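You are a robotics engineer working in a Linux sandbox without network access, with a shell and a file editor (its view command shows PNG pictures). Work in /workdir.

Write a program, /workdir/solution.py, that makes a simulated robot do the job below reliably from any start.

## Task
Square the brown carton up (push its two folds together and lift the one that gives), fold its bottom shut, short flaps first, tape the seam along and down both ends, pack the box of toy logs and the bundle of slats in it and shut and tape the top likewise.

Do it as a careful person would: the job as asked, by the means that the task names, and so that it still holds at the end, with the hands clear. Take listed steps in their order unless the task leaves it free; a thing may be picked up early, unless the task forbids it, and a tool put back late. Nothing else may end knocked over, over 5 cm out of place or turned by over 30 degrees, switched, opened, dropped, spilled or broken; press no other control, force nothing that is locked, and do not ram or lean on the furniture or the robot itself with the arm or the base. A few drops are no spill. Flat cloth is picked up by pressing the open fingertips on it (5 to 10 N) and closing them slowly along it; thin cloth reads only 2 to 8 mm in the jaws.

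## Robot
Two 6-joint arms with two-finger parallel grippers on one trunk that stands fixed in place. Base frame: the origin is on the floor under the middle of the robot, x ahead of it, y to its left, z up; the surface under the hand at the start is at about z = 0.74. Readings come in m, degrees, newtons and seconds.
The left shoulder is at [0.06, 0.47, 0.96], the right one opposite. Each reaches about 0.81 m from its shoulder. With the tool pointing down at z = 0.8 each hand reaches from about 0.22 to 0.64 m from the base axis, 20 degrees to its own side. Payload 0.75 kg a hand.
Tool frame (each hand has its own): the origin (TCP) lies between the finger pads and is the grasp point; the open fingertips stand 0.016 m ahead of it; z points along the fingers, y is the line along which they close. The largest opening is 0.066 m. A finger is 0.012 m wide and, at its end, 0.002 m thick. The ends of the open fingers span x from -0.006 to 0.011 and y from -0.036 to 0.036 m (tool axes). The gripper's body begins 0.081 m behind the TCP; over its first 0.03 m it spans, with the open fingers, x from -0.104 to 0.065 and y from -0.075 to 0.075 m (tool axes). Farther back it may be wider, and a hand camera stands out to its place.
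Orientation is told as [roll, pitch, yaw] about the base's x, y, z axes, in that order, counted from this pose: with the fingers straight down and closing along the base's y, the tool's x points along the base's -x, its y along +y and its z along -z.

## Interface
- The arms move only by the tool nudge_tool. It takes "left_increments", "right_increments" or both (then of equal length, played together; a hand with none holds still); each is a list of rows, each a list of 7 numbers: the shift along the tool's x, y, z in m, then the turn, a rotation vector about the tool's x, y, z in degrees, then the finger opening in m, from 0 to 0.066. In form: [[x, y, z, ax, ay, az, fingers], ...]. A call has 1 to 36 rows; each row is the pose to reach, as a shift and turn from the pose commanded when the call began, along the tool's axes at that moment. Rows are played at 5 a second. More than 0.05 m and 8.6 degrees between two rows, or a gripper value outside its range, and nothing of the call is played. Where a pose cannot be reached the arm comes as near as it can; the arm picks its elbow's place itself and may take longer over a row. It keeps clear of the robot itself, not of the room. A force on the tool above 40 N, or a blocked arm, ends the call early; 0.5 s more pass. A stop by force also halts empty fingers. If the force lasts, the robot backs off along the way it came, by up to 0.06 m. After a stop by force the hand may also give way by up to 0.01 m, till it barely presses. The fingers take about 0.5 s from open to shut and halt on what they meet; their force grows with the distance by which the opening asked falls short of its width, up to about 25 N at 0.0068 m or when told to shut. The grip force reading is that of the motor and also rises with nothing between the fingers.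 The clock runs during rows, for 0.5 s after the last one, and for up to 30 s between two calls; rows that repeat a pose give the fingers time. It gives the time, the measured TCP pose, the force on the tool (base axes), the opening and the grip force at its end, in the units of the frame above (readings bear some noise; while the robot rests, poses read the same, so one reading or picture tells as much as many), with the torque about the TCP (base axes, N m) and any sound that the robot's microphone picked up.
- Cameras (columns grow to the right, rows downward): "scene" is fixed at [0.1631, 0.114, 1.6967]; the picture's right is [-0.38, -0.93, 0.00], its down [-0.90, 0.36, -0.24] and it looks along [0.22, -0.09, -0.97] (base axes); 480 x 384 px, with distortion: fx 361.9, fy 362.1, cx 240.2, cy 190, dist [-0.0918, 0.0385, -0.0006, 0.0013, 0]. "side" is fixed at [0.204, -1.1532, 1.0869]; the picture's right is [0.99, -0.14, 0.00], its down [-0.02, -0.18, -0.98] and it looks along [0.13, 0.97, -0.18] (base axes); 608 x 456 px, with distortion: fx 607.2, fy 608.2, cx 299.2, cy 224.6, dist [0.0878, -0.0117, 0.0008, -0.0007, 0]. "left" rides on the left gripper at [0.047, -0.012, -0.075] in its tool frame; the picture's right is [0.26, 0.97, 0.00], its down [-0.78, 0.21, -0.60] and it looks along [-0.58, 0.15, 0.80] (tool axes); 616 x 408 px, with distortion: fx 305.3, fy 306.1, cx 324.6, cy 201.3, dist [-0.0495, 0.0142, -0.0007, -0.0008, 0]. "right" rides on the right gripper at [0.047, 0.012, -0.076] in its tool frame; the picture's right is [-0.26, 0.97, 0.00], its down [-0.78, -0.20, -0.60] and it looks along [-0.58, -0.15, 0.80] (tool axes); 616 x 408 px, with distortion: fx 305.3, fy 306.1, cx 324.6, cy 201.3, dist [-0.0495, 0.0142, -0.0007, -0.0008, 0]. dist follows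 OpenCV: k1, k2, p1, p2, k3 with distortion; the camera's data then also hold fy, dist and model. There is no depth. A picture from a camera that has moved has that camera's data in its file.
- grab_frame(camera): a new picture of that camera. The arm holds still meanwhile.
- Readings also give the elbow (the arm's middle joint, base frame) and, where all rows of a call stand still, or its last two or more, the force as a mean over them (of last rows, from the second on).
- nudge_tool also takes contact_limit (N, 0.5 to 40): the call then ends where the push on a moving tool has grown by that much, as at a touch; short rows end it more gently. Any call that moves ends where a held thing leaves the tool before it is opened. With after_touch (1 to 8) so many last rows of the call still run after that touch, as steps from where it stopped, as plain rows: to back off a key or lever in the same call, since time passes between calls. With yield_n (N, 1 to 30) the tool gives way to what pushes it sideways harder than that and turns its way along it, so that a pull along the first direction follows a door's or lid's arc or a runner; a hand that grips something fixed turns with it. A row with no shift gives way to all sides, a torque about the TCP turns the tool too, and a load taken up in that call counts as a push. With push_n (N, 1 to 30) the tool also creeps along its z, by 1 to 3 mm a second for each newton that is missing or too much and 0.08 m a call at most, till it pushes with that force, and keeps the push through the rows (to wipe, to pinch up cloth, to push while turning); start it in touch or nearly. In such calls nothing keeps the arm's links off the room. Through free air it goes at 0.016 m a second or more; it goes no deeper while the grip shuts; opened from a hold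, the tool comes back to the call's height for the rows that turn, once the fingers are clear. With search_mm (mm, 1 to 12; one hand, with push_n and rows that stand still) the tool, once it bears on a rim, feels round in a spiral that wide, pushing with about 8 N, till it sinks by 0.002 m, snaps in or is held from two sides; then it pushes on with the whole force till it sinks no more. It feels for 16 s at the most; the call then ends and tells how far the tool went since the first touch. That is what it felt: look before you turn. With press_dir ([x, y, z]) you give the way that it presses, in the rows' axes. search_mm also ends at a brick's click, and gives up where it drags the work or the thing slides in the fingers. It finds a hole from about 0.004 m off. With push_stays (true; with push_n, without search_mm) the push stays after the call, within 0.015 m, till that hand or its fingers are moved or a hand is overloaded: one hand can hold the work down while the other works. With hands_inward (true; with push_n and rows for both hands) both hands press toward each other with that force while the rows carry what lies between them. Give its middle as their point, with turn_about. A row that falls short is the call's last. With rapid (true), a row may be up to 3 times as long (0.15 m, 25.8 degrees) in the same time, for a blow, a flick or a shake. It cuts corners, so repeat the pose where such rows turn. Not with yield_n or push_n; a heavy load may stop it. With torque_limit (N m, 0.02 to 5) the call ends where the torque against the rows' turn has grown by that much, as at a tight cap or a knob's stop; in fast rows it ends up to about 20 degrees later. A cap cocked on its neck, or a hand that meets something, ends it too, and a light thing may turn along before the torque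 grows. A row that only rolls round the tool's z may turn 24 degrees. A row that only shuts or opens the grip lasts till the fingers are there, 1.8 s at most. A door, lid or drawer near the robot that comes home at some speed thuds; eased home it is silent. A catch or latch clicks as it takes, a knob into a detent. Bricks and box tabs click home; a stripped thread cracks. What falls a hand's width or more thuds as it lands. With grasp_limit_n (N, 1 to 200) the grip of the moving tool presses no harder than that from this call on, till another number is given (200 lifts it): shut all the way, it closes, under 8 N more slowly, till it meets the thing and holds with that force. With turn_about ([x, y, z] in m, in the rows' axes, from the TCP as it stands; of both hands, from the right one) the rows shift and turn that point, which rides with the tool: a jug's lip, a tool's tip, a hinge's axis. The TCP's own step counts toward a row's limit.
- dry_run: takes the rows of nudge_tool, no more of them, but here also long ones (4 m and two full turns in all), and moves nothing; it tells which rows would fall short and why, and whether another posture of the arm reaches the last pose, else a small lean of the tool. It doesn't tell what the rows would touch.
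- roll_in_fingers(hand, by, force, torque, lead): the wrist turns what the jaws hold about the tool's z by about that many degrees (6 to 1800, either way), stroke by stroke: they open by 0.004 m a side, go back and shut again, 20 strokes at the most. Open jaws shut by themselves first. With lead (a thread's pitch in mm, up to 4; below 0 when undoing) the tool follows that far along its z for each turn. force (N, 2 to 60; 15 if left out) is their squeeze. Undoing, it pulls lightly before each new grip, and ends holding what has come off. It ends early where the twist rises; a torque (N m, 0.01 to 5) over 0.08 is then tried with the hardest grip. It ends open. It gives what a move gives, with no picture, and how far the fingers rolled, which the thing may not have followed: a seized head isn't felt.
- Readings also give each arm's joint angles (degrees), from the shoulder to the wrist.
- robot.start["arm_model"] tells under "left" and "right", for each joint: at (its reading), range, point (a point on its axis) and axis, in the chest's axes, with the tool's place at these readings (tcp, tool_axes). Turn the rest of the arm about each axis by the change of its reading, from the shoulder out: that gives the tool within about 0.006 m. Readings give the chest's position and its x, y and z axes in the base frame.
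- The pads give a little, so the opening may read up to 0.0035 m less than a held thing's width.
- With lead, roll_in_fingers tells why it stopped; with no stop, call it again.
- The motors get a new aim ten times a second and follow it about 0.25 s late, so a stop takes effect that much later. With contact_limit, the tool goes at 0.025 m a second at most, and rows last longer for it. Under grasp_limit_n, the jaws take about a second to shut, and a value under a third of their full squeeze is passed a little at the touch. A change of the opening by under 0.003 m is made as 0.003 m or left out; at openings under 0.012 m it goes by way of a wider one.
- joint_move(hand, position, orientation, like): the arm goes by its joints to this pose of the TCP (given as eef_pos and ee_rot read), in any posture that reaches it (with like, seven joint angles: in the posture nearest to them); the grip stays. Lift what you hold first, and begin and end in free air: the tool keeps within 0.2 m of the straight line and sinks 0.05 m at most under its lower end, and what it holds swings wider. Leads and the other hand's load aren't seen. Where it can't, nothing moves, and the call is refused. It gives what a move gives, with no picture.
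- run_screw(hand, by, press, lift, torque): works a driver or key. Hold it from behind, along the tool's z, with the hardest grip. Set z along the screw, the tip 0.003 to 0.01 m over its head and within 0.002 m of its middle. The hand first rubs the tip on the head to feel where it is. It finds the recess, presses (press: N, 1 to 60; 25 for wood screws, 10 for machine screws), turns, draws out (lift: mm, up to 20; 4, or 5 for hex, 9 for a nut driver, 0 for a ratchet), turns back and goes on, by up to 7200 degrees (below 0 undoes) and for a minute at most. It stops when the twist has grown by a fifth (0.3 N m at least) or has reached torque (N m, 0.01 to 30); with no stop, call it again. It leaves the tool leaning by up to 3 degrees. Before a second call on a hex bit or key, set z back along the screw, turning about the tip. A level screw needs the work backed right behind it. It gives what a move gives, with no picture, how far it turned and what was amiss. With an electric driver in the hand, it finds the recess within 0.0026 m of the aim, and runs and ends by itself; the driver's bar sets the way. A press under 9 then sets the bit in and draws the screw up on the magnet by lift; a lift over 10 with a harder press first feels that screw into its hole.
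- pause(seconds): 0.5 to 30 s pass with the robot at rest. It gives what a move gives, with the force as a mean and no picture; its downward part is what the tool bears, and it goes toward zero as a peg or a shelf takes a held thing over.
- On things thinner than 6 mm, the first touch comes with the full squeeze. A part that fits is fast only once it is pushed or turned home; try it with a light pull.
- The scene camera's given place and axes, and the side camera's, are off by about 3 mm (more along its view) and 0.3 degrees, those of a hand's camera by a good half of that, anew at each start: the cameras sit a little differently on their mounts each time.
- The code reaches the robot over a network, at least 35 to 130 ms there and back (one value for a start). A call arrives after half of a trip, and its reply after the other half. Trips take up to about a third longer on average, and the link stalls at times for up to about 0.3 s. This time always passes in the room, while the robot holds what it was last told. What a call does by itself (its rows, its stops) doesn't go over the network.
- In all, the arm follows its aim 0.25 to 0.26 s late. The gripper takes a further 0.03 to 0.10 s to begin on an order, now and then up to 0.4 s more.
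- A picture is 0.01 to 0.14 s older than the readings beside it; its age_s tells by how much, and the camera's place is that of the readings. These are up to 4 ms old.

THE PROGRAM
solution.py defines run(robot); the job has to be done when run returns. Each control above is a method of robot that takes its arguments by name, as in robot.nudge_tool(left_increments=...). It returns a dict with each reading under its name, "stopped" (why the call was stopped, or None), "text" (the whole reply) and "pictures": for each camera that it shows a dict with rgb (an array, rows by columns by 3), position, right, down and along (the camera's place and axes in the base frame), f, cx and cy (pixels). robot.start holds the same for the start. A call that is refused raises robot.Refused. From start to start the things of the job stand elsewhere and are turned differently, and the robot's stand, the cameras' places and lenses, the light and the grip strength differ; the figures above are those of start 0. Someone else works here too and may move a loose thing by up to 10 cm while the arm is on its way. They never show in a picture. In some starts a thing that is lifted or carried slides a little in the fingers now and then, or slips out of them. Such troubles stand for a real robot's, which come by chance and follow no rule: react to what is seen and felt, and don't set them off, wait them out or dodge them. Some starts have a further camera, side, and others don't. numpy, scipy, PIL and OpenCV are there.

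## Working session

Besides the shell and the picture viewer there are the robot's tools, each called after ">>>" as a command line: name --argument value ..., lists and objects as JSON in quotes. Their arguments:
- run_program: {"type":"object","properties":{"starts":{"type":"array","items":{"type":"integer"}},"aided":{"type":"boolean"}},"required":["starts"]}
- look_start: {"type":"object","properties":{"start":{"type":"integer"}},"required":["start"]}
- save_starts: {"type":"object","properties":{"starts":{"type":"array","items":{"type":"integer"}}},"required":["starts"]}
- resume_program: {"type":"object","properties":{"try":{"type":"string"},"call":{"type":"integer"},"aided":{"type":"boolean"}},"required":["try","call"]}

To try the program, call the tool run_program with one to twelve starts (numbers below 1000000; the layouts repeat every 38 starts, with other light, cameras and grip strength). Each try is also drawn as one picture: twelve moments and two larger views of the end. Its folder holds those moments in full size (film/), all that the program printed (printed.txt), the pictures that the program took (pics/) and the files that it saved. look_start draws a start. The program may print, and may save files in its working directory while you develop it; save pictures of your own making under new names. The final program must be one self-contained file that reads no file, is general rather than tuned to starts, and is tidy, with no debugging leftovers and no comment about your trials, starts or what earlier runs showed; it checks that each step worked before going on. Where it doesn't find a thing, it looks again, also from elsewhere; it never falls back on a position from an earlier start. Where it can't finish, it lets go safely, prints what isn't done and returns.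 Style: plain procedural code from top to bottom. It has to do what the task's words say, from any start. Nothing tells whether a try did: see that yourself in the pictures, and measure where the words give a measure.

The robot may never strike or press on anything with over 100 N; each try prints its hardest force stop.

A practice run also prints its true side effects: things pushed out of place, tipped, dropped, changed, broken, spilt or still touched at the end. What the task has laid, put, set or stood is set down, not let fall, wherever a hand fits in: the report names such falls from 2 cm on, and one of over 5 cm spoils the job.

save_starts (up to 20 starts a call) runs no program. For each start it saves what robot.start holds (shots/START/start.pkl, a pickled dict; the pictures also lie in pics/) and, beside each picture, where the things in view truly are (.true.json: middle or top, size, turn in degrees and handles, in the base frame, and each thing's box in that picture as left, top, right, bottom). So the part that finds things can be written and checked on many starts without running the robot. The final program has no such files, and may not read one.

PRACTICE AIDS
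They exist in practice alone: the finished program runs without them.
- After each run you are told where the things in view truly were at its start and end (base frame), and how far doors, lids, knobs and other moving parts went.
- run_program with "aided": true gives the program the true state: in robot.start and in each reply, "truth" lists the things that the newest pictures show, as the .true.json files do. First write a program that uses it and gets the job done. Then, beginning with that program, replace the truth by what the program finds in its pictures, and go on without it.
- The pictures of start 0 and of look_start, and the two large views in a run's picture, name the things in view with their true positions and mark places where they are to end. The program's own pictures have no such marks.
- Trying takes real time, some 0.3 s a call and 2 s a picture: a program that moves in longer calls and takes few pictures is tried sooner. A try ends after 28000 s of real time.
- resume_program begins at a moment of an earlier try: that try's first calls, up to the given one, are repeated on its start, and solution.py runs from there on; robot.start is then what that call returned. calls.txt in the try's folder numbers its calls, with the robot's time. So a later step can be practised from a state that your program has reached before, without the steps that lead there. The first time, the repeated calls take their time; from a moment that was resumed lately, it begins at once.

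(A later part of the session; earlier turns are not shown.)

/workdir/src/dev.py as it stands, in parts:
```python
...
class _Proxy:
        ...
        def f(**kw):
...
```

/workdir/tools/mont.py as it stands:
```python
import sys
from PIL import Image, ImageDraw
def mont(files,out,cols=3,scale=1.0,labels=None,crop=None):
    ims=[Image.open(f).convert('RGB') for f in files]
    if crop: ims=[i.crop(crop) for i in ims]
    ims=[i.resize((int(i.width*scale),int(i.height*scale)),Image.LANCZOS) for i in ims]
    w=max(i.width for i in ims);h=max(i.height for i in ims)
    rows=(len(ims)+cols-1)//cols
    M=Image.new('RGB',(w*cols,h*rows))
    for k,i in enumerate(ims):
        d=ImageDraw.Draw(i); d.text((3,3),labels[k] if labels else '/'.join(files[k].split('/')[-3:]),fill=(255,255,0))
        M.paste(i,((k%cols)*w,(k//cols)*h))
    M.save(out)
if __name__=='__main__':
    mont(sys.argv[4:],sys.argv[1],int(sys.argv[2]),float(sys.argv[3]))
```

View /workdir/v/a.png

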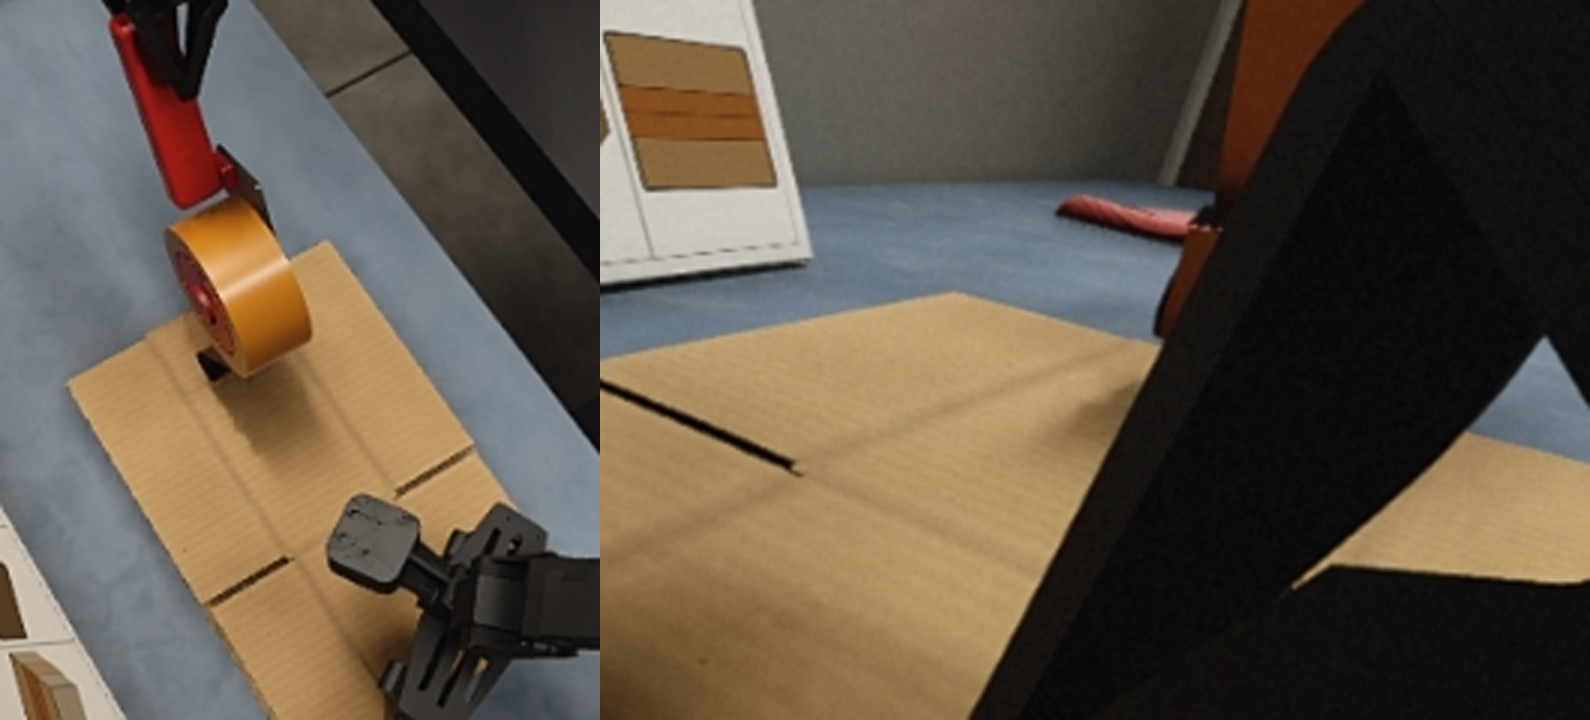

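```bash
cd /workdir; ls; ls runs exp tools src; cat src/core.py
```

```text
exp
pics
runs
shots
solution.py
src
start0
tools
v
exp:
e1.py
e10.py
e11.py
e12.py
e13.py
e14.py
e15.py
e16.py
e2.py
e3.py
e4.py
e5.py
e6.py
e7.py
e8.py
e9.py

runs:
003_start2
004_start2
005_start2
006_start2
006_start23
006_start4
007_start2
007_start23
008_start2
009_start2
010_start2
010_start23
010_start4
011_start2
012_start2
013_start2
014_start2
015_start2
016_start2
017_start2
018_start2
019_start2
020_start2
021_start2

src:
core.py
dev.py
parts

tools:
build.py
cal.pkl
fake.py
geo.py
kin.py
leaf.py
leaf2.py
leaf3.py
leafref.png
mont.py
o1.py
servo.py
servo2.py
servo3.py
servo4.py
show.py
tab.py
import numpy as np
import cv2
from scipy.spatial.transform import Rotation as Rot

HANDS = ("left", "right")
SIDE = {"left": -1, "right": 1}
X, Y, UP = np.eye(3)
TOOL_DOWN = np.diag([-1.0, 1.0, -1.0])
TOOL_IN_WRIST = np.array([[0.0, 0.0, 1.0], [0.0, 1.0, 0.0], [-1.0, 0.0, 0.0]])
UPPER_ARM, UPPER_BEND, FOREARM, HAND = 0.3059, 11.23, 0.3, 0.1997
JOINT_LOW = np.array([-175, -104, 13, -173, -103, -173])
JOINT_HIGH = np.array([175, 69, 176, 173, 124, 173])
OPEN = 0.066
SLACK = np.array([0.17, 0.3, 0.48, 0.15, 0.27, 0.2])
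SAG = np.array([[0, 0, 0], [1.055, 0.754, 0.181], [0, 0.401, 0.035], [0, 0, 0.545], [0, 0, 0.29], [0, 0, 0]])
S = {}


class Unfinished(Exception):
    pass


def unit(v):
    return np.asarray(v, float) / np.linalg.norm(v)


def turn(axis, degrees):
    return cv2.Rodrigues(unit(axis) * np.radians(degrees))[0]


def level(heading):
    return np.array([np.cos(np.radians(heading)), np.sin(np.radians(heading)), 0.0])


def heading_of(v):
    return float(np.degrees(np.arctan2(v[1], v[0])))


def wrap(angle, period=360):
    return (angle + period / 2) % period - period / 2


def aim(heading, dip, roll=0.0):
    """Tool axes with the fingers pointing along heading, dip degrees below the horizon."""
    return turn(UP, heading) @ turn(Y, dip - 90) @ TOOL_DOWN @ turn(UP, roll)


def shoulder(h):
    return np.array([0.06, -0.47 * SIDE[h], 0.96])


def links(h, q):
    """The axes of the six joints, the directions of upper arm, forearm and hand, and the tool's axes."""
    s = SIDE[h]
    waist = turn(UP, s * q[0])
    fore = waist @ turn(Y, q[1] + q[2] - 90) @ turn(X, s * q[3])
    hand = fore @ turn(Y, q[4]) @ turn(X, s * q[5])
    joints = np.array([s * UP, waist[:, 1], waist[:, 1], s * fore[:, 0], fore[:, 1], s * hand[:, 0]])
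    return joints, np.array([waist @ turn(Y, q[1] + UPPER_BEND) @ UP, fore[:, 0], hand[:, 0]]), hand @ TOOL_IN_WRIST


def forward(h, q):
    _, limbs, axes = links(h, q)
    return shoulder(h) + np.array([UPPER_ARM, FOREARM, HAND]) @ limbs, axes


def sag(h, q):
    """By how many degrees each joint gives under the arm's weight."""
    joints, limbs, _ = links(h, q)
    return np.sum(joints * np.cross(UP, SAG @ limbs), axis=1)


def inverse(h, p, axes, near):
    """Joint angles for a tool pose, nearest to the given ones; None if the arm is too short."""
    s = SIDE[h]
    w = p - HAND * axes[:, 2] - shoulder(h)
    d = np.linalg.norm(w)
    if d >= UPPER_ARM + FOREARM:
        return None
    lift = np.degrees(np.arcsin(w[2] / d) + np.arccos((UPPER_ARM ** 2 + d * d - FOREARM ** 2) / (2 * UPPER_ARM * d)))
    bend = np.degrees(np.arccos((UPPER_ARM ** 2 + FOREARM ** 2 - d * d) / (2 * UPPER_ARM * FOREARM)))
    arm = [s * heading_of(w), 90 - lift - UPPER_BEND, 180 - bend + UPPER_BEND]
    m = (turn(UP, s * arm[0]) @ turn(Y, arm[1] + arm[2] - 90)).T @ axes @ TOOL_IN_WRIST.T
    a, b, c = np.degrees([np.arctan2(m[1, 0], -m[2, 0]), np.arccos(np.clip(m[0, 0], -1, 1)), np.arctan2(m[0, 1], m[0, 2])])
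    ways = [np.array(arm + [s * a, b, s * c]), np.array(arm + [s * a + 180, -b, s * c + 180])]
    return min((near + wrap(q - near) for q in ways), key=lambda q: np.abs(q - near).sum())


def note(reply):
    """Keeps a reply's readings, with the tool poses corrected by the joints' offsets."""
    for h in HANDS:
        if h + "_eef_pos" in reply:
            axes = Rot.from_euler("xyz", reply[h + "_ee_rot"], degrees=True).as_matrix() @ TOOL_DOWN
            S["read"][h] = (np.array(reply[h + "_eef_pos"]), axes)
            S["joints"][h] = np.delete(reply[h + "_joint angles"], 2)
            S["at"][h] = true_pose(h, S["read"][h], S["joints"][h], S["offset"][h])
            S["force"][h] = np.array(reply[h + "_ft_force"])
            S["moment"][h] = np.array(reply[h + "_moment"])
            S["width"][h] = reply[h + "_gripper_width"]
    return reply


def true_pose(h, read, joints, offset):
    (p0, r0), (p1, r1) = forward(h, joints), forward(h, joints + offset)
    return read[0] + p1 - p0, r1 @ r0.T @ read[1]


def begin(robot):
    S.update(robot=robot, read={}, at={}, joints={}, force={}, moment={}, width={},
             offset={h: np.zeros(6) for h in HANDS}, lead={h: np.zeros(6) for h in HANDS},
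             grip={h: OPEN for h in HANDS})
    note(robot.start)
    S["sent"] = dict(S["read"])
    S["goal"] = dict(S["joints"])
    S["cmd"] = dict(S["at"])


def set_offsets(h, offset):
    S["goal"][h] = S["goal"][h] + offset - S["offset"][h]
    S["offset"][h] = np.array(offset, float)
    S["cmd"][h] = forward(h, S["goal"][h])
    S["at"][h] = true_pose(h, S["read"][h], S["joints"][h], S["offset"][h])


def between(a, b, t):
    swing = Rot.from_matrix(a[1].T @ b[1]).as_rotvec()
    return (a[0] + (b[0] - a[0]) * t, a[1] @ Rot.from_rotvec(swing * t).as_matrix(),
            *(u + (v - u) * t for u, v in zip(a[2:], b[2:])))


def gap(a, b):
    return np.linalg.norm(b[0] - a[0]), np.degrees(Rot.from_matrix(a[1].T @ b[1]).magnitude())


def within(h, q):
    return q is not None and np.all(JOINT_LOW < q - S["offset"][h]) and np.all(q - S["offset"][h] < JOINT_HIGH)


def plan_rows(h, poses):
    """Turns true poses into rows of (joints, lead against the joints' friction, pose to send, opening)."""
    q, lead, rows = S["goal"][h], S["lead"][h], []
    for p, axes, grip in poses:
        new = inverse(h, p, axes, q)
        if not within(h, new):
            raise Unfinished(f"the {h} hand can't reach {np.round(p, 3)} {new}")
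        give = sag(h, new)
        slack = SLACK + np.eye(6)[1] * 0.6 * abs(give[1])
        lead = np.clip(lead + 8 * (new - q), -slack, slack)
        q = new
        rows.append((q, lead, forward(h, q - S["offset"][h] - give + lead), grip))
    return rows


def play(rows, **options):
    """Plays planned rows and keeps track of where the command lies afterwards."""
    for k in range(0, len(next(iter(rows.values()))), 36):
        part = {h: r[k:k + 36] for h, r in rows.items()}
        args = {}
        for h, r in part.items():
            p0, r0 = S["sent"][h]
            args[h + "_increments"] = [
                [*map(float, r0.T @ (p - p0)), *map(float, Rot.from_matrix(r0.T @ axes).as_rotvec(degrees=True)),
                 float(np.clip(grip, 0, OPEN))] for _, _, (p, axes), grip in r]
        reply = note(S["robot"].nudge_tool(**args, **options))
        short = any("out of reach" in key for key in reply)
        for h, r in part.items():
            if reply["stopped"] or short:
                S["goal"][h], S["lead"][h], S["sent"][h] = S["joints"][h] + S["offset"][h], np.zeros(6), S["read"][h]
            else:
                S["goal"][h], S["lead"][h], S["sent"][h], S["grip"][h] = r[-1]
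            S["cmd"][h] = forward(h, S["goal"][h])
        if reply["stopped"] or short:
            break
    return reply


def move(left=None, right=None, step=0.03, swing=7.0, **options):
    """Takes one or both hands along straight lines through (position, axes[, opening]) poses."""
    paths = {h: [p] if isinstance(p, tuple) else list(p) for h, p in zip(HANDS, (left, right)) if p is not None}
    last = {h: (*S["cmd"][h], S["grip"][h]) for h in paths}
    poses = {h: [] for h in paths}
    for k in range(max(map(len, paths.values()))):
        goal = {}
        for h, path in paths.items():
            w = (*path[min(k, len(path) - 1)], None)[:3]
            goal[h] = tuple(old if new is None else np.asarray(new, float) for old, new in zip(last[h], w))
        n = max(int(max(d / step, a / swing) - 1e-6) + 1 for d, a in (gap(last[h], goal[h]) for h in paths))
        for h in paths:
            poses[h] += [between(last[h], goal[h], (i + 1) / n) for i in range(n)]
        last = goal
    return play({h: plan_rows(h, poses[h]) for h in paths}, **options)


def settle(left=None, right=None, tolerance=0.002, tries=3):
    """Corrects the command until the readings show the hands at the given poses."""
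    goals = {h: g for h, g in zip(HANDS, (left, right)) if g is not None}
    for _ in range(tries):
        fix = {}
        for h, g in goals.items():
            d, a = gap(S["at"][h], g)
            if d > tolerance or a > 1.5:
                fix[h] = (S["cmd"][h][0] + 0.9 * (g[0] - S["at"][h][0]), g[1] @ S["at"][h][1].T @ S["cmd"][h][1])
        if not fix:
            break
        move(**fix)


def jump(h, p, axes, like=None):
    """Takes a hand to a pose by its joints, which also fixes where its command lies."""
    q = inverse(h, p, axes, np.zeros(6) if like is None else like)
    if not within(h, q):
        raise Unfinished(f"the {h} hand can't reach {np.round(p, 3)}")
    sent = forward(h, q - S["offset"][h] - sag(h, q))
    note(S["robot"].joint_move(hand=h, position=sent[0].tolist(), like=np.insert(q, 2, 0).tolist(),
                               orientation=Rot.from_matrix(sent[1] @ TOOL_DOWN).as_euler("xyz", degrees=True).tolist()))
    S["sent"][h], S["cmd"][h], S["goal"][h], S["lead"][h] = sent, (p, axes), q, np.zeros(6)


def look(camera):
    return S["robot"].grab_frame(camera=camera)["pictures"][camera]
```

```bash
cd /workdir; cat src/dev.py; cat tools/build.py; cat exp/e9.py
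```

```text
import json as _js, pickle as _pk, base64 as _b64, copy as _copy, traceback as _tb
np.set_printoptions(precision=4, suppress=True, linewidth=200)
_LOG = []
_OUT = open('log.txt', 'w')
def print(*a, end='\n'):
    _OUT.write(' '.join(map(str, a)) + end); _OUT.flush()
TRUTH = {}
def mm(v): return np.round(np.asarray(v) * 1000).astype(int)
class _Proxy:
    def __init__(s, robot, n0):
        s._r = robot; s._n = n0; s.start = robot.start; s.Refused = robot.Refused; s._pend = None
        s._truth(robot.start)
    def _truth(s, r):
        if 'truth' in r:
            TRUTH['_new'] = [t['name'] for t in r['truth']]
            for t in r['truth']: TRUTH[t['name']] = t
    def _snap(s):
        if _LOG: _LOG[-1]['S'] = _copy.deepcopy({k: v for k, v in S.items() if k != 'robot' and not k.startswith('_')})
    def _flush(s):
        if s._pend is None: return
        n, name, kw, r = s._pend; s._pend = None
        o = f"#{n} t{r['time_s']:.0f}"
        for h in HANDS:
            if h + '_increments' in kw or kw.get('hand') == h or name == 'pause':
                p = S['at'][h][0]
                o += f" | {h[0]} {mm(p)} e{mm(p-S['cmd'][h][0])} a{gap(S['at'][h],S['cmd'][h])[1]:.1f} F{np.round(r[h+'_ft_force']).astype(int)} w{r[h+'_gripper_width']*1000:.1f}"
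        known = ('time_s', 'left_', 'right_', 'chest', 'left joints', 'right joints', 'stops so far')
        ex = [l for l in r['text'].split('\n') if not l.startswith(known)]
        print(o.replace('  ', ' ').replace('[ ', '['), *ex)
    def __getattr__(s, name):
        def f(**kw):
            s._snap(); s._flush()
            s._n += 1
            r = getattr(s._r, name)(**kw)
            s._truth(r)
            for c, pc in r.get('pictures', {}).items():
                cv2.imwrite(f'p{s._n:04d}_{c}.png', pc['rgb'][..., ::-1])
                _js.dump({k: (np.asarray(v).tolist()) for k, v in pc.items() if k != 'rgb'}, open(f'p{s._n:04d}_{c}.json', 'w'))
            _LOG.append(dict(n=s._n, name=name, kw=kw, reply={k: v for k, v in r.items() if k not in ('pictures',)}))
            if 'time_s' in r: s._pend = (s._n, name, kw, r)
            return r
        return f
def say(*a):
    S['robot']._flush(); print(*a)
def tr(tag=''):
    o = tag + ' '
    sh = {'front': 'F', 'back': 'B', 'left': 'L', 'right': 'R', 'bottom': 'b', 'top': 't', 'wall': 'w', 'flap': ''}
    for n in sorted(TRUTH.get('_new', []), key=lambda n: n.split()[-2:][::-1] + n.split()[2:3]):
        t = TRUTH[n]
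        if 'now' in t and n.startswith('brown'): o += ''.join(sh[w] for w in n.split()[2:]) + f"={t[chr(110)+chr(111)+chr(119)]:g} "
    for n in ('brown carton', 'red tape gun'):
        if n in TRUTH.get('_new', []):
            t = TRUTH[n]; o += f"| {n[-6:]} {t['centre']} y{t['yaw']} t{t['tilt']} "
    say(o)
def snap(*cams):
    for c in cams or ('side',):
        look(c)
    tr(f"  pic {S['robot']._n}")
def run(robot):
    px = _Proxy(robot, _RESUME[0] if _RESUME else 0)
    try:
        if _RESUME:
            S.update(_pk.loads(_b64.b64decode(_RESUME[1]))); S['robot'] = px
        else:
            begin(px)
        experiment()
    except Exception:
        px._flush(); print(_tb.format_exc())
    finally:
        px._snap(); px._flush()
        _pk.dump(_LOG, open('log.pkl', 'wb'))
OFFS = {2: ([0.08,0.19,-0.11,0.01,-0.07,2.12], [1.21,0.06,0.32,-4.25,-0.16,-0.96]),
        4: ([-1.57,-0.16,0.01,4.88,-0.73,-1.43], [-0.9,0.17,-0.2,1.37,0.14,2.24]),
        23: ([-0.01,-0.15,0.35,1.36,-0.97,1.38], [0.68,0.05,0.16,-3.13,1.49,-1.79])}
def known(s):
    for h, o in zip(HANDS, OFFS[s]): set_offsets(h, np.array(o))
def tip(p, R, *g): return (np.array(p) - 0.016 * R[:, 2], R, *g)
def at(point, R, local, *g): return (np.array(point, float) - R @ np.array(local, float), R, *g)
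def where(h, local): return S['at'][h][0] + S['at'][h][1] @ np.array(local, float)
CAM={'left':(np.array([0.047,-0.012,-0.075]),unit([-0.58,0.15,0.80])),'right':(np.array([0.047,0.012,-0.076]),unit([-0.58,-0.15,0.80]))}
def view(h,target,R,dist,*g):
    o,a=CAM[h]; return (np.array(target)-R@(o+a*dist),R,*g)
def gun_in_hand():
    t=TRUTH['red tape gun']; p,R=S['at']['right']
    hd=R.T@(np.array(t['handles'][0])-p); d=R.T@(np.array(t['centre'])-np.array(t['handles'][0]))
    pitch=np.degrees(np.arctan2(-d[0],d[2])); yaw=np.degrees(np.arctan2(d[1],np.hypot(d[0],d[2])))-10.8
    G=turn(Y,-pitch)@turn(X,-yaw)@np.array([[0,0,-1.],[0,1,0],[1,0,0]])
    say('   gun: handle',mm(hd),'pitch %.1f yaw %.1f'%(pitch,yaw),'roller',mm(p+R@(hd+G@ROLLER)))
    return hd,G
ROLLER=np.array([0.2325,-0.0345,0])
def gunpose(roller,lean,hd,G,travel=-90):
    Gw=turn(UP,travel+90)@turn(X,lean)@np.array([[0,0,1.],[0,1,0],[-1,0,0]])
    R=Gw@G.T
    return (np.array(roller)-R@(hd+G@ROLLER),R)
import sys,pickle,base64,glob,os
# build.py exp.py [try call]
src=''.join(open(f).read() for f in open('src/parts').read().split())
res='None'
if len(sys.argv)>2:
    d=glob.glob(f'runs/{int(sys.argv[2]):03d}_*')[0] if sys.argv[2].isdigit() else 'runs/'+sys.argv[2]
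    L=pickle.load(open(d+'/log.pkl','rb'))
    n=int(sys.argv[3]) if len(sys.argv)>3 else L[-1]['n']
    e=[x for x in L if x['n']==n][0]
    res=repr((n,base64.b64encode(pickle.dumps(e['S'])).decode()))
    print('resume',os.path.basename(d),n)
open('solution.py','w').write(src+f'_RESUME={res}\n'+open('src/dev.py').read()+open(sys.argv[1]).read())
compile(open('solution.py').read(),'solution.py','exec')
T=(-0.001,0,0.016)
W=lambda: say('   ',mm(where('left',T)),mm(where('right',T)))
c=np.array([0.437,-0.01,0.74])
def sq(a,push):
    shift=np.interp(a,[2,20,90],[0,0.0,0.07]); dl=np.interp(a,[10,30,60,90],[72,62,48,41]); dr=np.interp(a,[20,90],[75,55])
    l=c+Y*(0.105-shift+0.004*np.sin(np.radians(a))-push/2)+UP*0.012*np.cos(np.radians(dl))
    rad=np.interp(a,[20,60,90],[0.14,0.135,0.125])
    r=c+Y*(-0.105-shift+push/2-0.004*np.sin(np.radians(a)))+UP*0.004+rad*np.array([0,-np.cos(np.radians(a)),np.sin(np.radians(a))])
    return dict(left=at(l,aim(-90,dl),T,0.055),right=at(r,aim(90,dr),T,0.055))
def up(g,z): return {h:(v[0]+UP*z,*v[1:]) for h,v in g.items()}
def experiment():
    known(2)
    g=sq(2,-0.03)
    for h in HANDS: jump(h,*up(g,0.15)[h][:2])
    move(**up(g,0.02)); move(**g,step=0.005); W()
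    for a,p in ((2,0),(2,0.02),(2,0.03),(6,0.03),(12,0.03),(20,0.025),(30,0.015),(45,0.008),(60,0.004),(75,0),(90,0)):
        r=move(**sq(a,p),step=0.005); W(); snap('side')
        if r['stopped']: return
    move(right=(S['cmd']['right'][0]-Y*0.05-UP*0.01,None),step=0.005); W(); snap('side')
    move(right=(S['cmd']['right'][0]-Y*0.05-UP*0.02,None),step=0.005); W(); snap('side')
    note(S['robot'].pause(seconds=5)); snap('side')
```

View /workdir/start0/pics/000_scene.png

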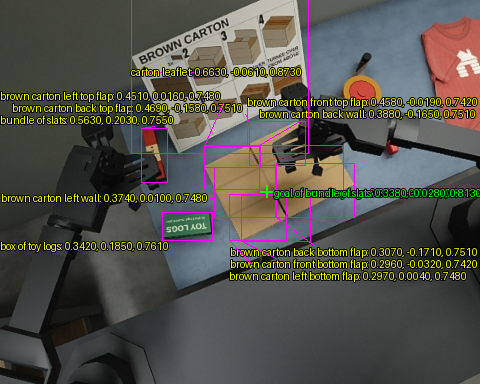

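```bash
cd /workdir; cat exp/e13.py; echo ------; cat exp/e15.py; echo -----; cat exp/e16.py; cat tools/fake.py; cat tools/show.py; ls v; cat shots/2/pics/000_scene.true.json | head -c 5000
```

```text
def experiment():
    known(2)
    R=aim(0,90); p=np.array([0.362,-0.383,0.767]); n=np.array([0.606,-0.383,0.741])
    jump('right',p+UP*0.12,R)
    move(right=(p,R),step=0.012)
    move(right=[(p,R,0.0)]*3)
    for t,d in ((15,85),(30,75),(45,65),(55,58),(62,62),(70,70),(80,80),(90,90)):
        move(right=(n+turn(Y,t)@(p-n)-X*max(0,t-45)*0.003,aim(0,d)),step=0.008); snap('side')
    move(right=(S['cmd']['right'][0]+UP*0.05,None),step=0.01); snap('side','right')
    p=np.array([0.42,-0.15,1.07]); move(right=(p,aim(0,90)),step=0.02); snap('side')
    nose=p-UP*0.2
    for Rv in (aim(-70,35),aim(-30,35),aim(-110,35)):
        jump('left',*view('left',nose,Rv,0.2)[:2]); snap('left')
------
def experiment():
    move(left=[(np.array([0.42,0.1,0.87]),aim(-90,50)),(np.array([0.437,0.05,0.80]),aim(-60,70))],right=(np.array([0.42,-0.2,1.07]),aim(0,95)),swing=4)
    snap('side'); hd,G=gun_in_hand()
    for lean in (0,20,45,65,20):
        move(right=gunpose([0.437,-0.1,0.80],lean,hd,G),swing=4,step=0.02); snap('side'); hd,G=gun_in_hand()
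    move(left=(np.array([0.437,0.05,0.755]),None),step=0.005)
    for y,z in ((-0.08,0.775),(-0.08,0.763),(-0.08,0.757),(-0.10,0.757),(-0.13,0.757),(-0.17,0.757),(-0.2,0.757),(-0.21,0.78)):
        move(right=gunpose([0.437,y,z],20,hd,G),swing=4,step=0.005); snap('side'); gun_in_hand()
    snap('left','scene')
-----
def experiment():
    snap('side'); hd,G=gun_in_hand()
    move(left=[(np.array([0.42,0.1,0.87]),aim(-60,70)),(np.array([0.30,0.05,0.84]),aim(-45,55))],right=gunpose([0.44,-0.2,0.80],20,hd,G),swing=4)
    for lean,y0 in ((-28,-0.2),(45,-0.08),(5,-0.14)):
        move(right=gunpose([0.44,y0,0.79],lean,hd,G),swing=4,step=0.02); snap('side'); hd,G=gun_in_hand()
        for y,z in ((0,0.75),(0,0.75),(-0.015,0.75),(-0.04,0.75),(-0.04,0.79)):
            move(right=gunpose([0.44,y0+y,z],lean,hd,G),swing=4,step=0.003)
            if y==-0.04: snap('left'); snap('side'); gun_in_hand()
import sys,os,pickle,numpy as np
from scipy.spatial.transform import Rotation as Rot
src=open('solution.py').read(); st=pickle.load(open(f'shots/{sys.argv[1] if len(sys.argv)>1 else 2}/start.pkl','rb'))
os.makedirs('/tmp/fake',exist_ok=True); os.chdir('/tmp/fake'); G={}; exec(compile(src,'solution.py','exec'),G); S=G['S']
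class F:
    Refused=Exception; start=st; t=0; rng={}
    def rep(s,**new):
        r=dict(time_s=s.t,stopped=None,text='')
        for h in G['HANDS']:
            if h in new:
                q=new[h][0]; q=q+G['sag'](h,q); w=new[h][1]
                s.rng.setdefault(h,[]).append(q)
            else: q=S['joints'][h]; w=S['width'][h]
            p,R=G['forward'](h,q)
            r.update({h+'_eef_pos':p,h+'_ee_rot':Rot.from_matrix(R@G['TOOL_DOWN']).as_euler('xyz',degrees=True),h+'_joint angles':np.insert(q,2,0),h+'_ft_force':np.zeros(3),h+'_moment':np.zeros(3),h+'_gripper_width':w,h+'_grasp_force':0})
        return r
    def nudge_tool(s,**k):
        new={}
        for h in G['HANDS']:
            if h+'_increments' in k:
                p,R=S['sent'][h]; q=S['joints'][h]; last=np.zeros(7); rows=np.array(k[h+'_increments'])
                for r in rows:
                    if np.linalg.norm(r[:3]-last[:3])>0.05 or (Rot.from_rotvec(last[3:6],degrees=True).inv()*Rot.from_rotvec(r[3:6],degrees=True)).magnitude()>np.radians(8.6): print('ROW TOO LONG',h,r-last)
                    last=r; n=G['inverse'](h,p+R@r[:3],R@Rot.from_rotvec(r[3:6],degrees=True).as_matrix(),q)
                    if np.abs(n-q).max()>25: print('FAST JOINT',h,S['robot']._n,np.round(q),np.round(n))
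                    q=n
                new[h]=(q,r[6])
        s.t+=0.2*len(rows)+0.6; return s.rep(**new)
    def joint_move(s,hand,position,orientation,like):
        s.t+=2; return s.rep(**{hand:(G['inverse'](hand,np.array(position),Rot.from_euler('xyz',orientation,degrees=True).as_matrix()@G['TOOL_DOWN'],np.delete(like,2)),S['width'][hand])})
    def pause(s,seconds): s.t+=seconds; return s.rep()
    def grab_frame(s,camera): return dict(pictures={camera:st['pictures'].get(camera,st['pictures']['scene'])})
f=F(); G['run'](f); t=open('log.txt').read()
print('fake time %.0f'%f.t, t[t.index('Traceback'):][-700:] if 'Traceback' in t else 'ok')
for h,q in f.rng.items(): print(h,np.min(q,0).round(),np.max(q,0).round())
import sys,glob,os
sys.path.insert(0,os.path.dirname(__file__))
from mont import mont
# show.py run [cols scale] [first last] [cam]
d=glob.glob(f'runs/{int(sys.argv[1]):03d}_*')[0]
cols=int(sys.argv[2]) if len(sys.argv)>2 else 3; sc=float(sys.argv[3]) if len(sys.argv)>3 else 0.8
a,b=(int(sys.argv[4]),int(sys.argv[5])) if len(sys.argv)>5 else (0,99999)
cam=sys.argv[6] if len(sys.argv)>6 else '*'
fs=[f for f in sorted(glob.glob(d+f'/p[0-9]*_{cam}.png')) if a<=int(os.path.basename(f)[1:5])<=b]
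crop=tuple(map(int,sys.argv[7].split(','))) if len(sys.argv)>7 else None
mont(fs,'v/a.png',cols,sc,[os.path.basename(f)[1:-4] for f in fs],crop)
a.png
b.png
c.png
o0.png
o1.png
{"time_s": 0.0, "things": [{"name": "brown carton", "centre": [0.437, -0.01, 0.742], "size": [0.21, 0.091, 0.004], "yaw": -90.0, "tilt": 0, "foot_top_z": [0.74, 0.743]}, {"name": "box of toy logs", "centre": [0.446, 0.238, 0.761], "size": [0.125, 0.052, 0.042], "yaw": 2.0, "tilt": 0, "foot_top_z": [0.74, 0.782], "box": [287, 281, 357, 341]}, {"name": "brown carton inside", "top": [0.397, -0.01, 0.813], "size": [0.198, 0.128], "yaw": -90.0}, {"name": "bundle of slats", "centre": [0.542, 0.18, 0.755], "size": [0.15, 0.032, 0.03], "yaw": 0.0, "tilt": 0, "foot_top_z": [0.74, 0.77], "box": [228, 285, 301, 341]}, {"name": "brown carton front bottom flap", "centre": [0.356, -0.01, 0.742], "handles": [[0.328, 0.024, 0.742]], "moves": "turns", "axis": [0.0, 1.0, 0.0], "pivot": [0.391, -0.01, 0.742], "now": 0.0, "shut_open": [90.0, 0.0], "box": [265, 170, 328, 237]}, {"name": "brown carton left bottom flap", "centre": [0.36, 0.025, 0.748], "handles": [[0.332, 0.003, 0.749]], "moves": "turns", "axis": [0.0, -1.0, 0.03], "pivot": [0.395, 0.025, 0.748], "now": 0.0, "shut_open": [90.0, 0.0], "box": [265, 171, 327, 238]}, {"name": "brown carton back bottom flap", "centre": [0.356, -0.15, 0.751], "handles": [[0.328, -0.184, 0.751]], "moves": "turns", "axis": [0.0, -1.0, 0.0], "pivot": [0.391, -0.15, 0.751], "now": 0.0, "shut_open": [90.0, 0.0], "box": [216, 106, 291, 184]}, {"name": "brown carton left wall", "centre": [0.437, 0.025, 0.748], "moves": "turns", "axis": [-1.0, 0.0, 0.0], "pivot": [0.437, -0.045, 0.749], "now": 2.0, "shut_open": [90.0, 0.0], "box": [232, 187, 301, 261]}, {"name": "brown carton back wall",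 "centre": [0.437, -0.15, 0.751], "moves": "turns", "axis": [-1.0, 0.0, 0.0], "pivot": [0.437, -0.255, 0.749], "now": 178.0, "shut_open": [90.0, 0.0], "box": [180, 114, 266, 208]}, {"name": "brown carton left top flap", "centre": [0.514, 0.025, 0.748], "handles": [[0.542, 0.025, 0.748]], "moves": "turns", "axis": [0.0, 1.0, -0.03], "pivot": [0.479, 0.025, 0.748], "now": 0.0, "shut_open": [90.0, 0.0], "box": [204, 207, 267, 278]}, {"name": "brown carton front top flap", "centre": [0.518, -0.01, 0.742], "handles": [[0.546, -0.01, 0.742]], "moves": "turns", "axis": [0.0, -1.0, 0.0], "pivot": [0.483, -0.01, 0.742], "now": 0.0, "shut_open": [90.0, 0.0], "box": [186, 200, 263, 280]}, {"name": "brown carton back top flap", "centre": [0.518, -0.15, 0.751], "handles": [[0.546, -0.15, 0.751]], "moves": "turns", "axis": [0.0, 1.0, 0.0], "pivot": [0.483, -0.15, 0.751], "now": 0.0, "shut_open": [90.0, 0.0], "box": [155, 134, 228, 223]}, {"name": "red tape gun", "centre": [0.456, -0.364, 0.769], "size": [0.307, 0.125, 0.058], "yaw": 0.0, "tilt": 0, "foot_top_z": [0.74, 0.798], "handles": [[0.362, -0.382, 0.769]], "box": [95, 48, 220, 125]}, {"name": "carton leaflet", "centre": [0.741, -0.08, 0.873], "size": [0.42, 0.193, 0.265], "yaw": -90.0, "tilt": 0, "foot_top_z": [0.74, 1.005], "box": [-7, 138, 208, 374]}]}
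```

View /workdir/tools/leafref.png

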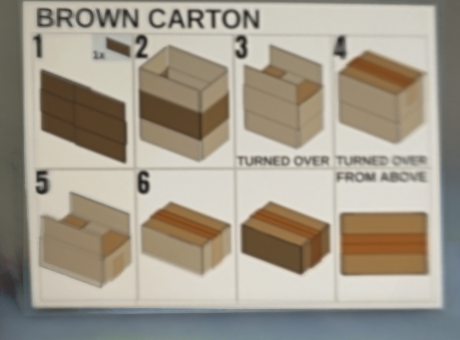

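```bash
cd /workdir; ls runs/018_start2 runs/019_start2 runs/020_start2 runs/017_start2 runs/016_start2| head -150 | tr '\n' ' '; cat runs/020_start2/log.txt | cut -c1-230 | tail -45
```

```text
runs/016_start2: calls.txt film film.png log.pkl log.txt pics printed.txt solution.py  runs/017_start2: calls.txt film film.png log.pkl log.txt p0003_right.json p0003_right.png p0004_side.json p0004_side.png p0006_right.json p0006_right.png p0008_side.json p0008_side.png p0010_side.json p0010_side.png p0011_right.json p0011_right.png p0013_side.json p0013_side.png pics printed.txt solution.py  runs/018_start2: calls.txt film film.png log.pkl log.txt p0005_side.json p0005_side.png p0007_side.json p0007_side.png p0009_side.json p0009_side.png p0011_side.json p0011_side.png p0013_side.json p0013_side.png p0015_side.json p0015_side.png p0017_side.json p0017_side.png p0019_side.json p0019_side.png p0021_side.json p0021_side.png p0022_right.json p0022_right.png p0024_side.json p0024_side.png p0026_left.json p0026_left.png p0028_left.json p0028_left.png p0030_left.json p0030_left.png pics printed.txt solution.py  runs/019_start2: calls.txt film film.png log.pkl log.txt p0034_left.json p0034_left.png p0037_left.json p0037_left.png p0040_left.json p0040_left.png p0043_left.json p0043_left.png pics printed.txt solution.py  runs/020_start2: calls.txt film film.png log.pkl log.txt p0045_side.json p0045_side.png p0047_side.json p0047_side.png p0049_side.json p0049_side.png p0051_side.json p0051_side.png p0053_side.json p0053_side.png p0055_side.json p0055_side.png p0058_side.json p0058_side.png p0060_side.json p0060_side.png p0062_side.json p0062_side.png p0064_side.json p0064_side.png p0066_side.json p0066_side.png p0068_side.json p0068_side.png p0070_side.json p0070_side.png p0072_side.json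 p0072_side.png p0073_left.json p0073_left.png p0074_scene.json p0074_scene.png pics printed.txt solution.py #44 t56 | l [436 50 800] e[-1 0 0] a0.2 F[-8 8 1] w66.1 | r [421 -200 1066] e[1 0 -4] a0.7 F[-9 -6 -8] w21.8
  pic 45 Bb=0 Fb=0 Lb=0 Bt=0 Ft=0 Lt=0 Bw=178 Lw=2 | carton [0.437, -0.01, 0.742] y-90.0 t0 | pe gun [0.407, -0.18, 0.955] y-173.0 t102 
   gun: handle [-7  4 18] pitch -6.4 yaw -0.7 roller [ 379 -235  820]
#46 t59 | r [432 -76 1044] e[4 -6 -6] a1.9 F[-13 -18 -11] w22.1
  pic 47 Bb=0 Fb=0 Lb=0 Bt=0 Ft=0 Lt=0 Bw=178 Lw=2 | carton [0.437, -0.01, 0.742] y-90.0 t0 | pe gun [0.438, -0.061, 0.931] y-116.0 t92 
   gun: handle [-7  5 19] pitch -7.9 yaw -3.4 roller [ 432 -123  797]
#48 t60 | r [431 -80 1018] e[0 0 0] a0.1 F[-13 -13 -6] w22.0 stopped in row 3 (right hand): the force on the tool passed its limit at 40 N (the readings are from after the stop); the commanded pose is now the measured one
  pic 49 Bb=0 Fb=0.1 Lb=0 Bt=0 Ft=0.1 Lt=0 Bw=178 Lw=2 | carton [0.437, -0.01, 0.742] y-90.0 t0 | pe gun [0.435, -0.059, 0.906] y-171.0 t93 
   gun: handle [-7  5 19] pitch -7.2 yaw -2.5 roller [ 428 -114  767]
#50 t63 | r [427 -255 994] e[0 1 -3] a0.6 F[10 3 -5] w22.0
  pic 51 Bb=0 Fb=0.1 Lb=0 Bt=0 Ft=0.1 Lt=0 Bw=178 Lw=2 | carton [0.437, -0.01, 0.742] y-90.0 t0 | pe gun [0.436, -0.161, 0.928] y91.0 t90 
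   gun: handle [-7  3 22] pitch -7.5 yaw -2.9 roller [ 435 -101  791]
#52 t65 | r [426 -314 934] e[-1 3 -1] a0.5 F[2 0 0] w22.0
  pic 53 Bb=0 Fb=0.1 Lb=0 Bt=0 Ft=0.1 Lt=0 Bw=178 Lw=2 | carton [0.437, -0.01, 0.742] y-90.0 t0 | pe gun [0.435, -0.202, 0.904] y91.0 t90 
   gun: handle [-7  2 22] pitch -7.9 yaw -3.2 roller [434 -99 797]
#54 t68 | r [426 -157 1048] e[-1 0 -1] a0.2 F[-9 -7 -9] w22.0
  pic 55 Bb=0 Fb=0.1 Lb=0 Bt=0 Ft=0.1 Lt=0 Bw=178 Lw=2 | carton [0.437, -0.01, 0.742] y-90.0 t0 | pe gun [0.436, -0.098, 0.949] y90.0 t90 
   gun: handle [-7  4 21] pitch -8.0 yaw -3.8 roller [ 436 -101  800]
#56 t70 | l [439 47 767] e[2 -3 12] a0.9 F[-9 11 11] w66.1
#57 t72 | r [432 -145 1025] e[5 -7 3] a1.2 F[-1 -7 3] w22.1
  pic 58 Bb=0 Fb=0.1 Lb=0 Bt=0 Ft=0.2 Lt=0 Bw=178 Lw=2 | carton [0.442, -0.015, 0.742] y-90.0 t0 | pe gun [0.444, -0.087, 0.926] y86.0 t89 
   gun: handle [-7  4 21] pitch -7.7 yaw -4.2 roller [446 -91 777]
#59 t74 | r [432 -142 1013] e[5 -4 3] a0.9 F[6 -3 14] w22.3
  pic 60 Bb=0 Fb=0.1 Lb=0 Bt=0 Ft=0.2 Lt=0 Bw=178 Lw=2 | carton [0.442, -0.015, 0.742] y-90.0 t0 | pe gun [0.444, -0.084, 0.914] y86.0 t89 
   gun: handle [-7  4 20] pitch -7.7 yaw -5.0 roller [446 -89 766]
#61 t75 | r [433 -141 1013] e[7 -3 9] a1.3 F[6 -3 15] w22.3
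  pic 62 Bb=0 Fb=0.1 Lb=0 Bt=0 Ft=0.2 Lt=0 Bw=178 Lw=2 | carton [0.442, -0.015, 0.742] y-90.0 t0 | pe gun [0.445, -0.084, 0.914] y87.0 t89 
   gun: handle [-6  3 20] pitch -8.1 yaw -5.4 roller [447 -89 766]
#63 t76 | r [428 -155 1010] e[1 3 6] a1.1 F[11 7 3] w22.0
  pic 64 Bb=0 Fb=0.1 Lb=0 Bt=0 Ft=0.2 Lt=0 Bw=178 Lw=2 | carton [0.442, -0.015, 0.742] y-90.0 t0 | pe gun [0.441, -0.093, 0.914] y85.0 t88 
   gun: handle [-6  4 20] pitch -6.3 yaw -2.8 roller [447 -90 765]
#65 t78 | r [427 -186 1009] e[0 2 5] a1.0 F[10 6 0] w21.8
  pic 66 Bb=0 Fb=0.1 Lb=0 Bt=0 Ft=0.2 Lt=0 Bw=178 Lw=2 | carton [0.442, -0.015, 0.742] y-90.0 t0 | pe gun [0.439, -0.122, 0.914] y86.0 t88 
   gun: handle [-6  4 21] pitch -6.7 yaw -2.1 roller [ 443 -117  765]
#67 t80 | r [427 -225 1008] e[0 4 5] a0.9 F[10 6 1] w21.8
  pic 68 Bb=0 Fb=0.1 Lb=0 Bt=0 Ft=0.1 Lt=0 Bw=178 Lw=2 | carton [0.442, -0.015, 0.742] y-90.0 t0 | pe gun [0.44, -0.161, 0.914] y86.0 t89 
   gun: handle [-7  4 20] pitch -6.7 yaw -2.0 roller [ 444 -156  765]
#69 t82 | r [428 -255 1008] e[1 3 4] a0.8 F[10 5 2] w21.8
  pic 70 Bb=0 Fb=0.1 Lb=0 Bt=0 Ft=0.1 Lt=0 Bw=178 Lw=2 | carton [0.442, -0.015, 0.742] y-90.0 t0 | pe gun [0.44, -0.191, 0.914] y86.0 t89 
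   gun: handle [-7  5 20] pitch -6.6 yaw -1.9 roller [ 444 -186  765]
#71 t84 | r [427 -269 1023] e[0 0 -4] a0.7 F[0  1 -10] w21.8
  pic 72 Bb=0 Fb=0.1 Lb=0 Bt=0 Ft=0.1 Lt=0 Bw=178 Lw=2 | carton [0.442, -0.015, 0.742] y-90.0 t0 | pe gun [0.438, -0.206, 0.927] y88.0 t89 
   gun: handle [-6  5 19] pitch -6.5 yaw -1.9 roller [ 440 -204  779]
  pic 74 Bb=0 Fb=0.1 Lb=0 Bt=0 Ft=0.1 Lt=0 Bw=178 Lw=2 | carton [0.442, -0.015, 0.742] y-90.0 t0 | pe gun [0.438, -0.207, 0.928] y88.0 t89 
```

```bash
cd /workdir; python3 - <<'E'
import sys; sys.path.insert(0,'tools')
from mont import mont
fs=['runs/018_start2/p0026_left.png','runs/019_start2/p0034_left.png','runs/019_start2/p0037_left.png','runs/019_start2/p0040_left.png','runs/019_start2/p0043_left.png','runs/020_start2/p0064_side.png']
mont(fs,'v/a.png',3,0.9,[f[-14:-4] for f in fs],None)
E
```

```text
(no output)
```

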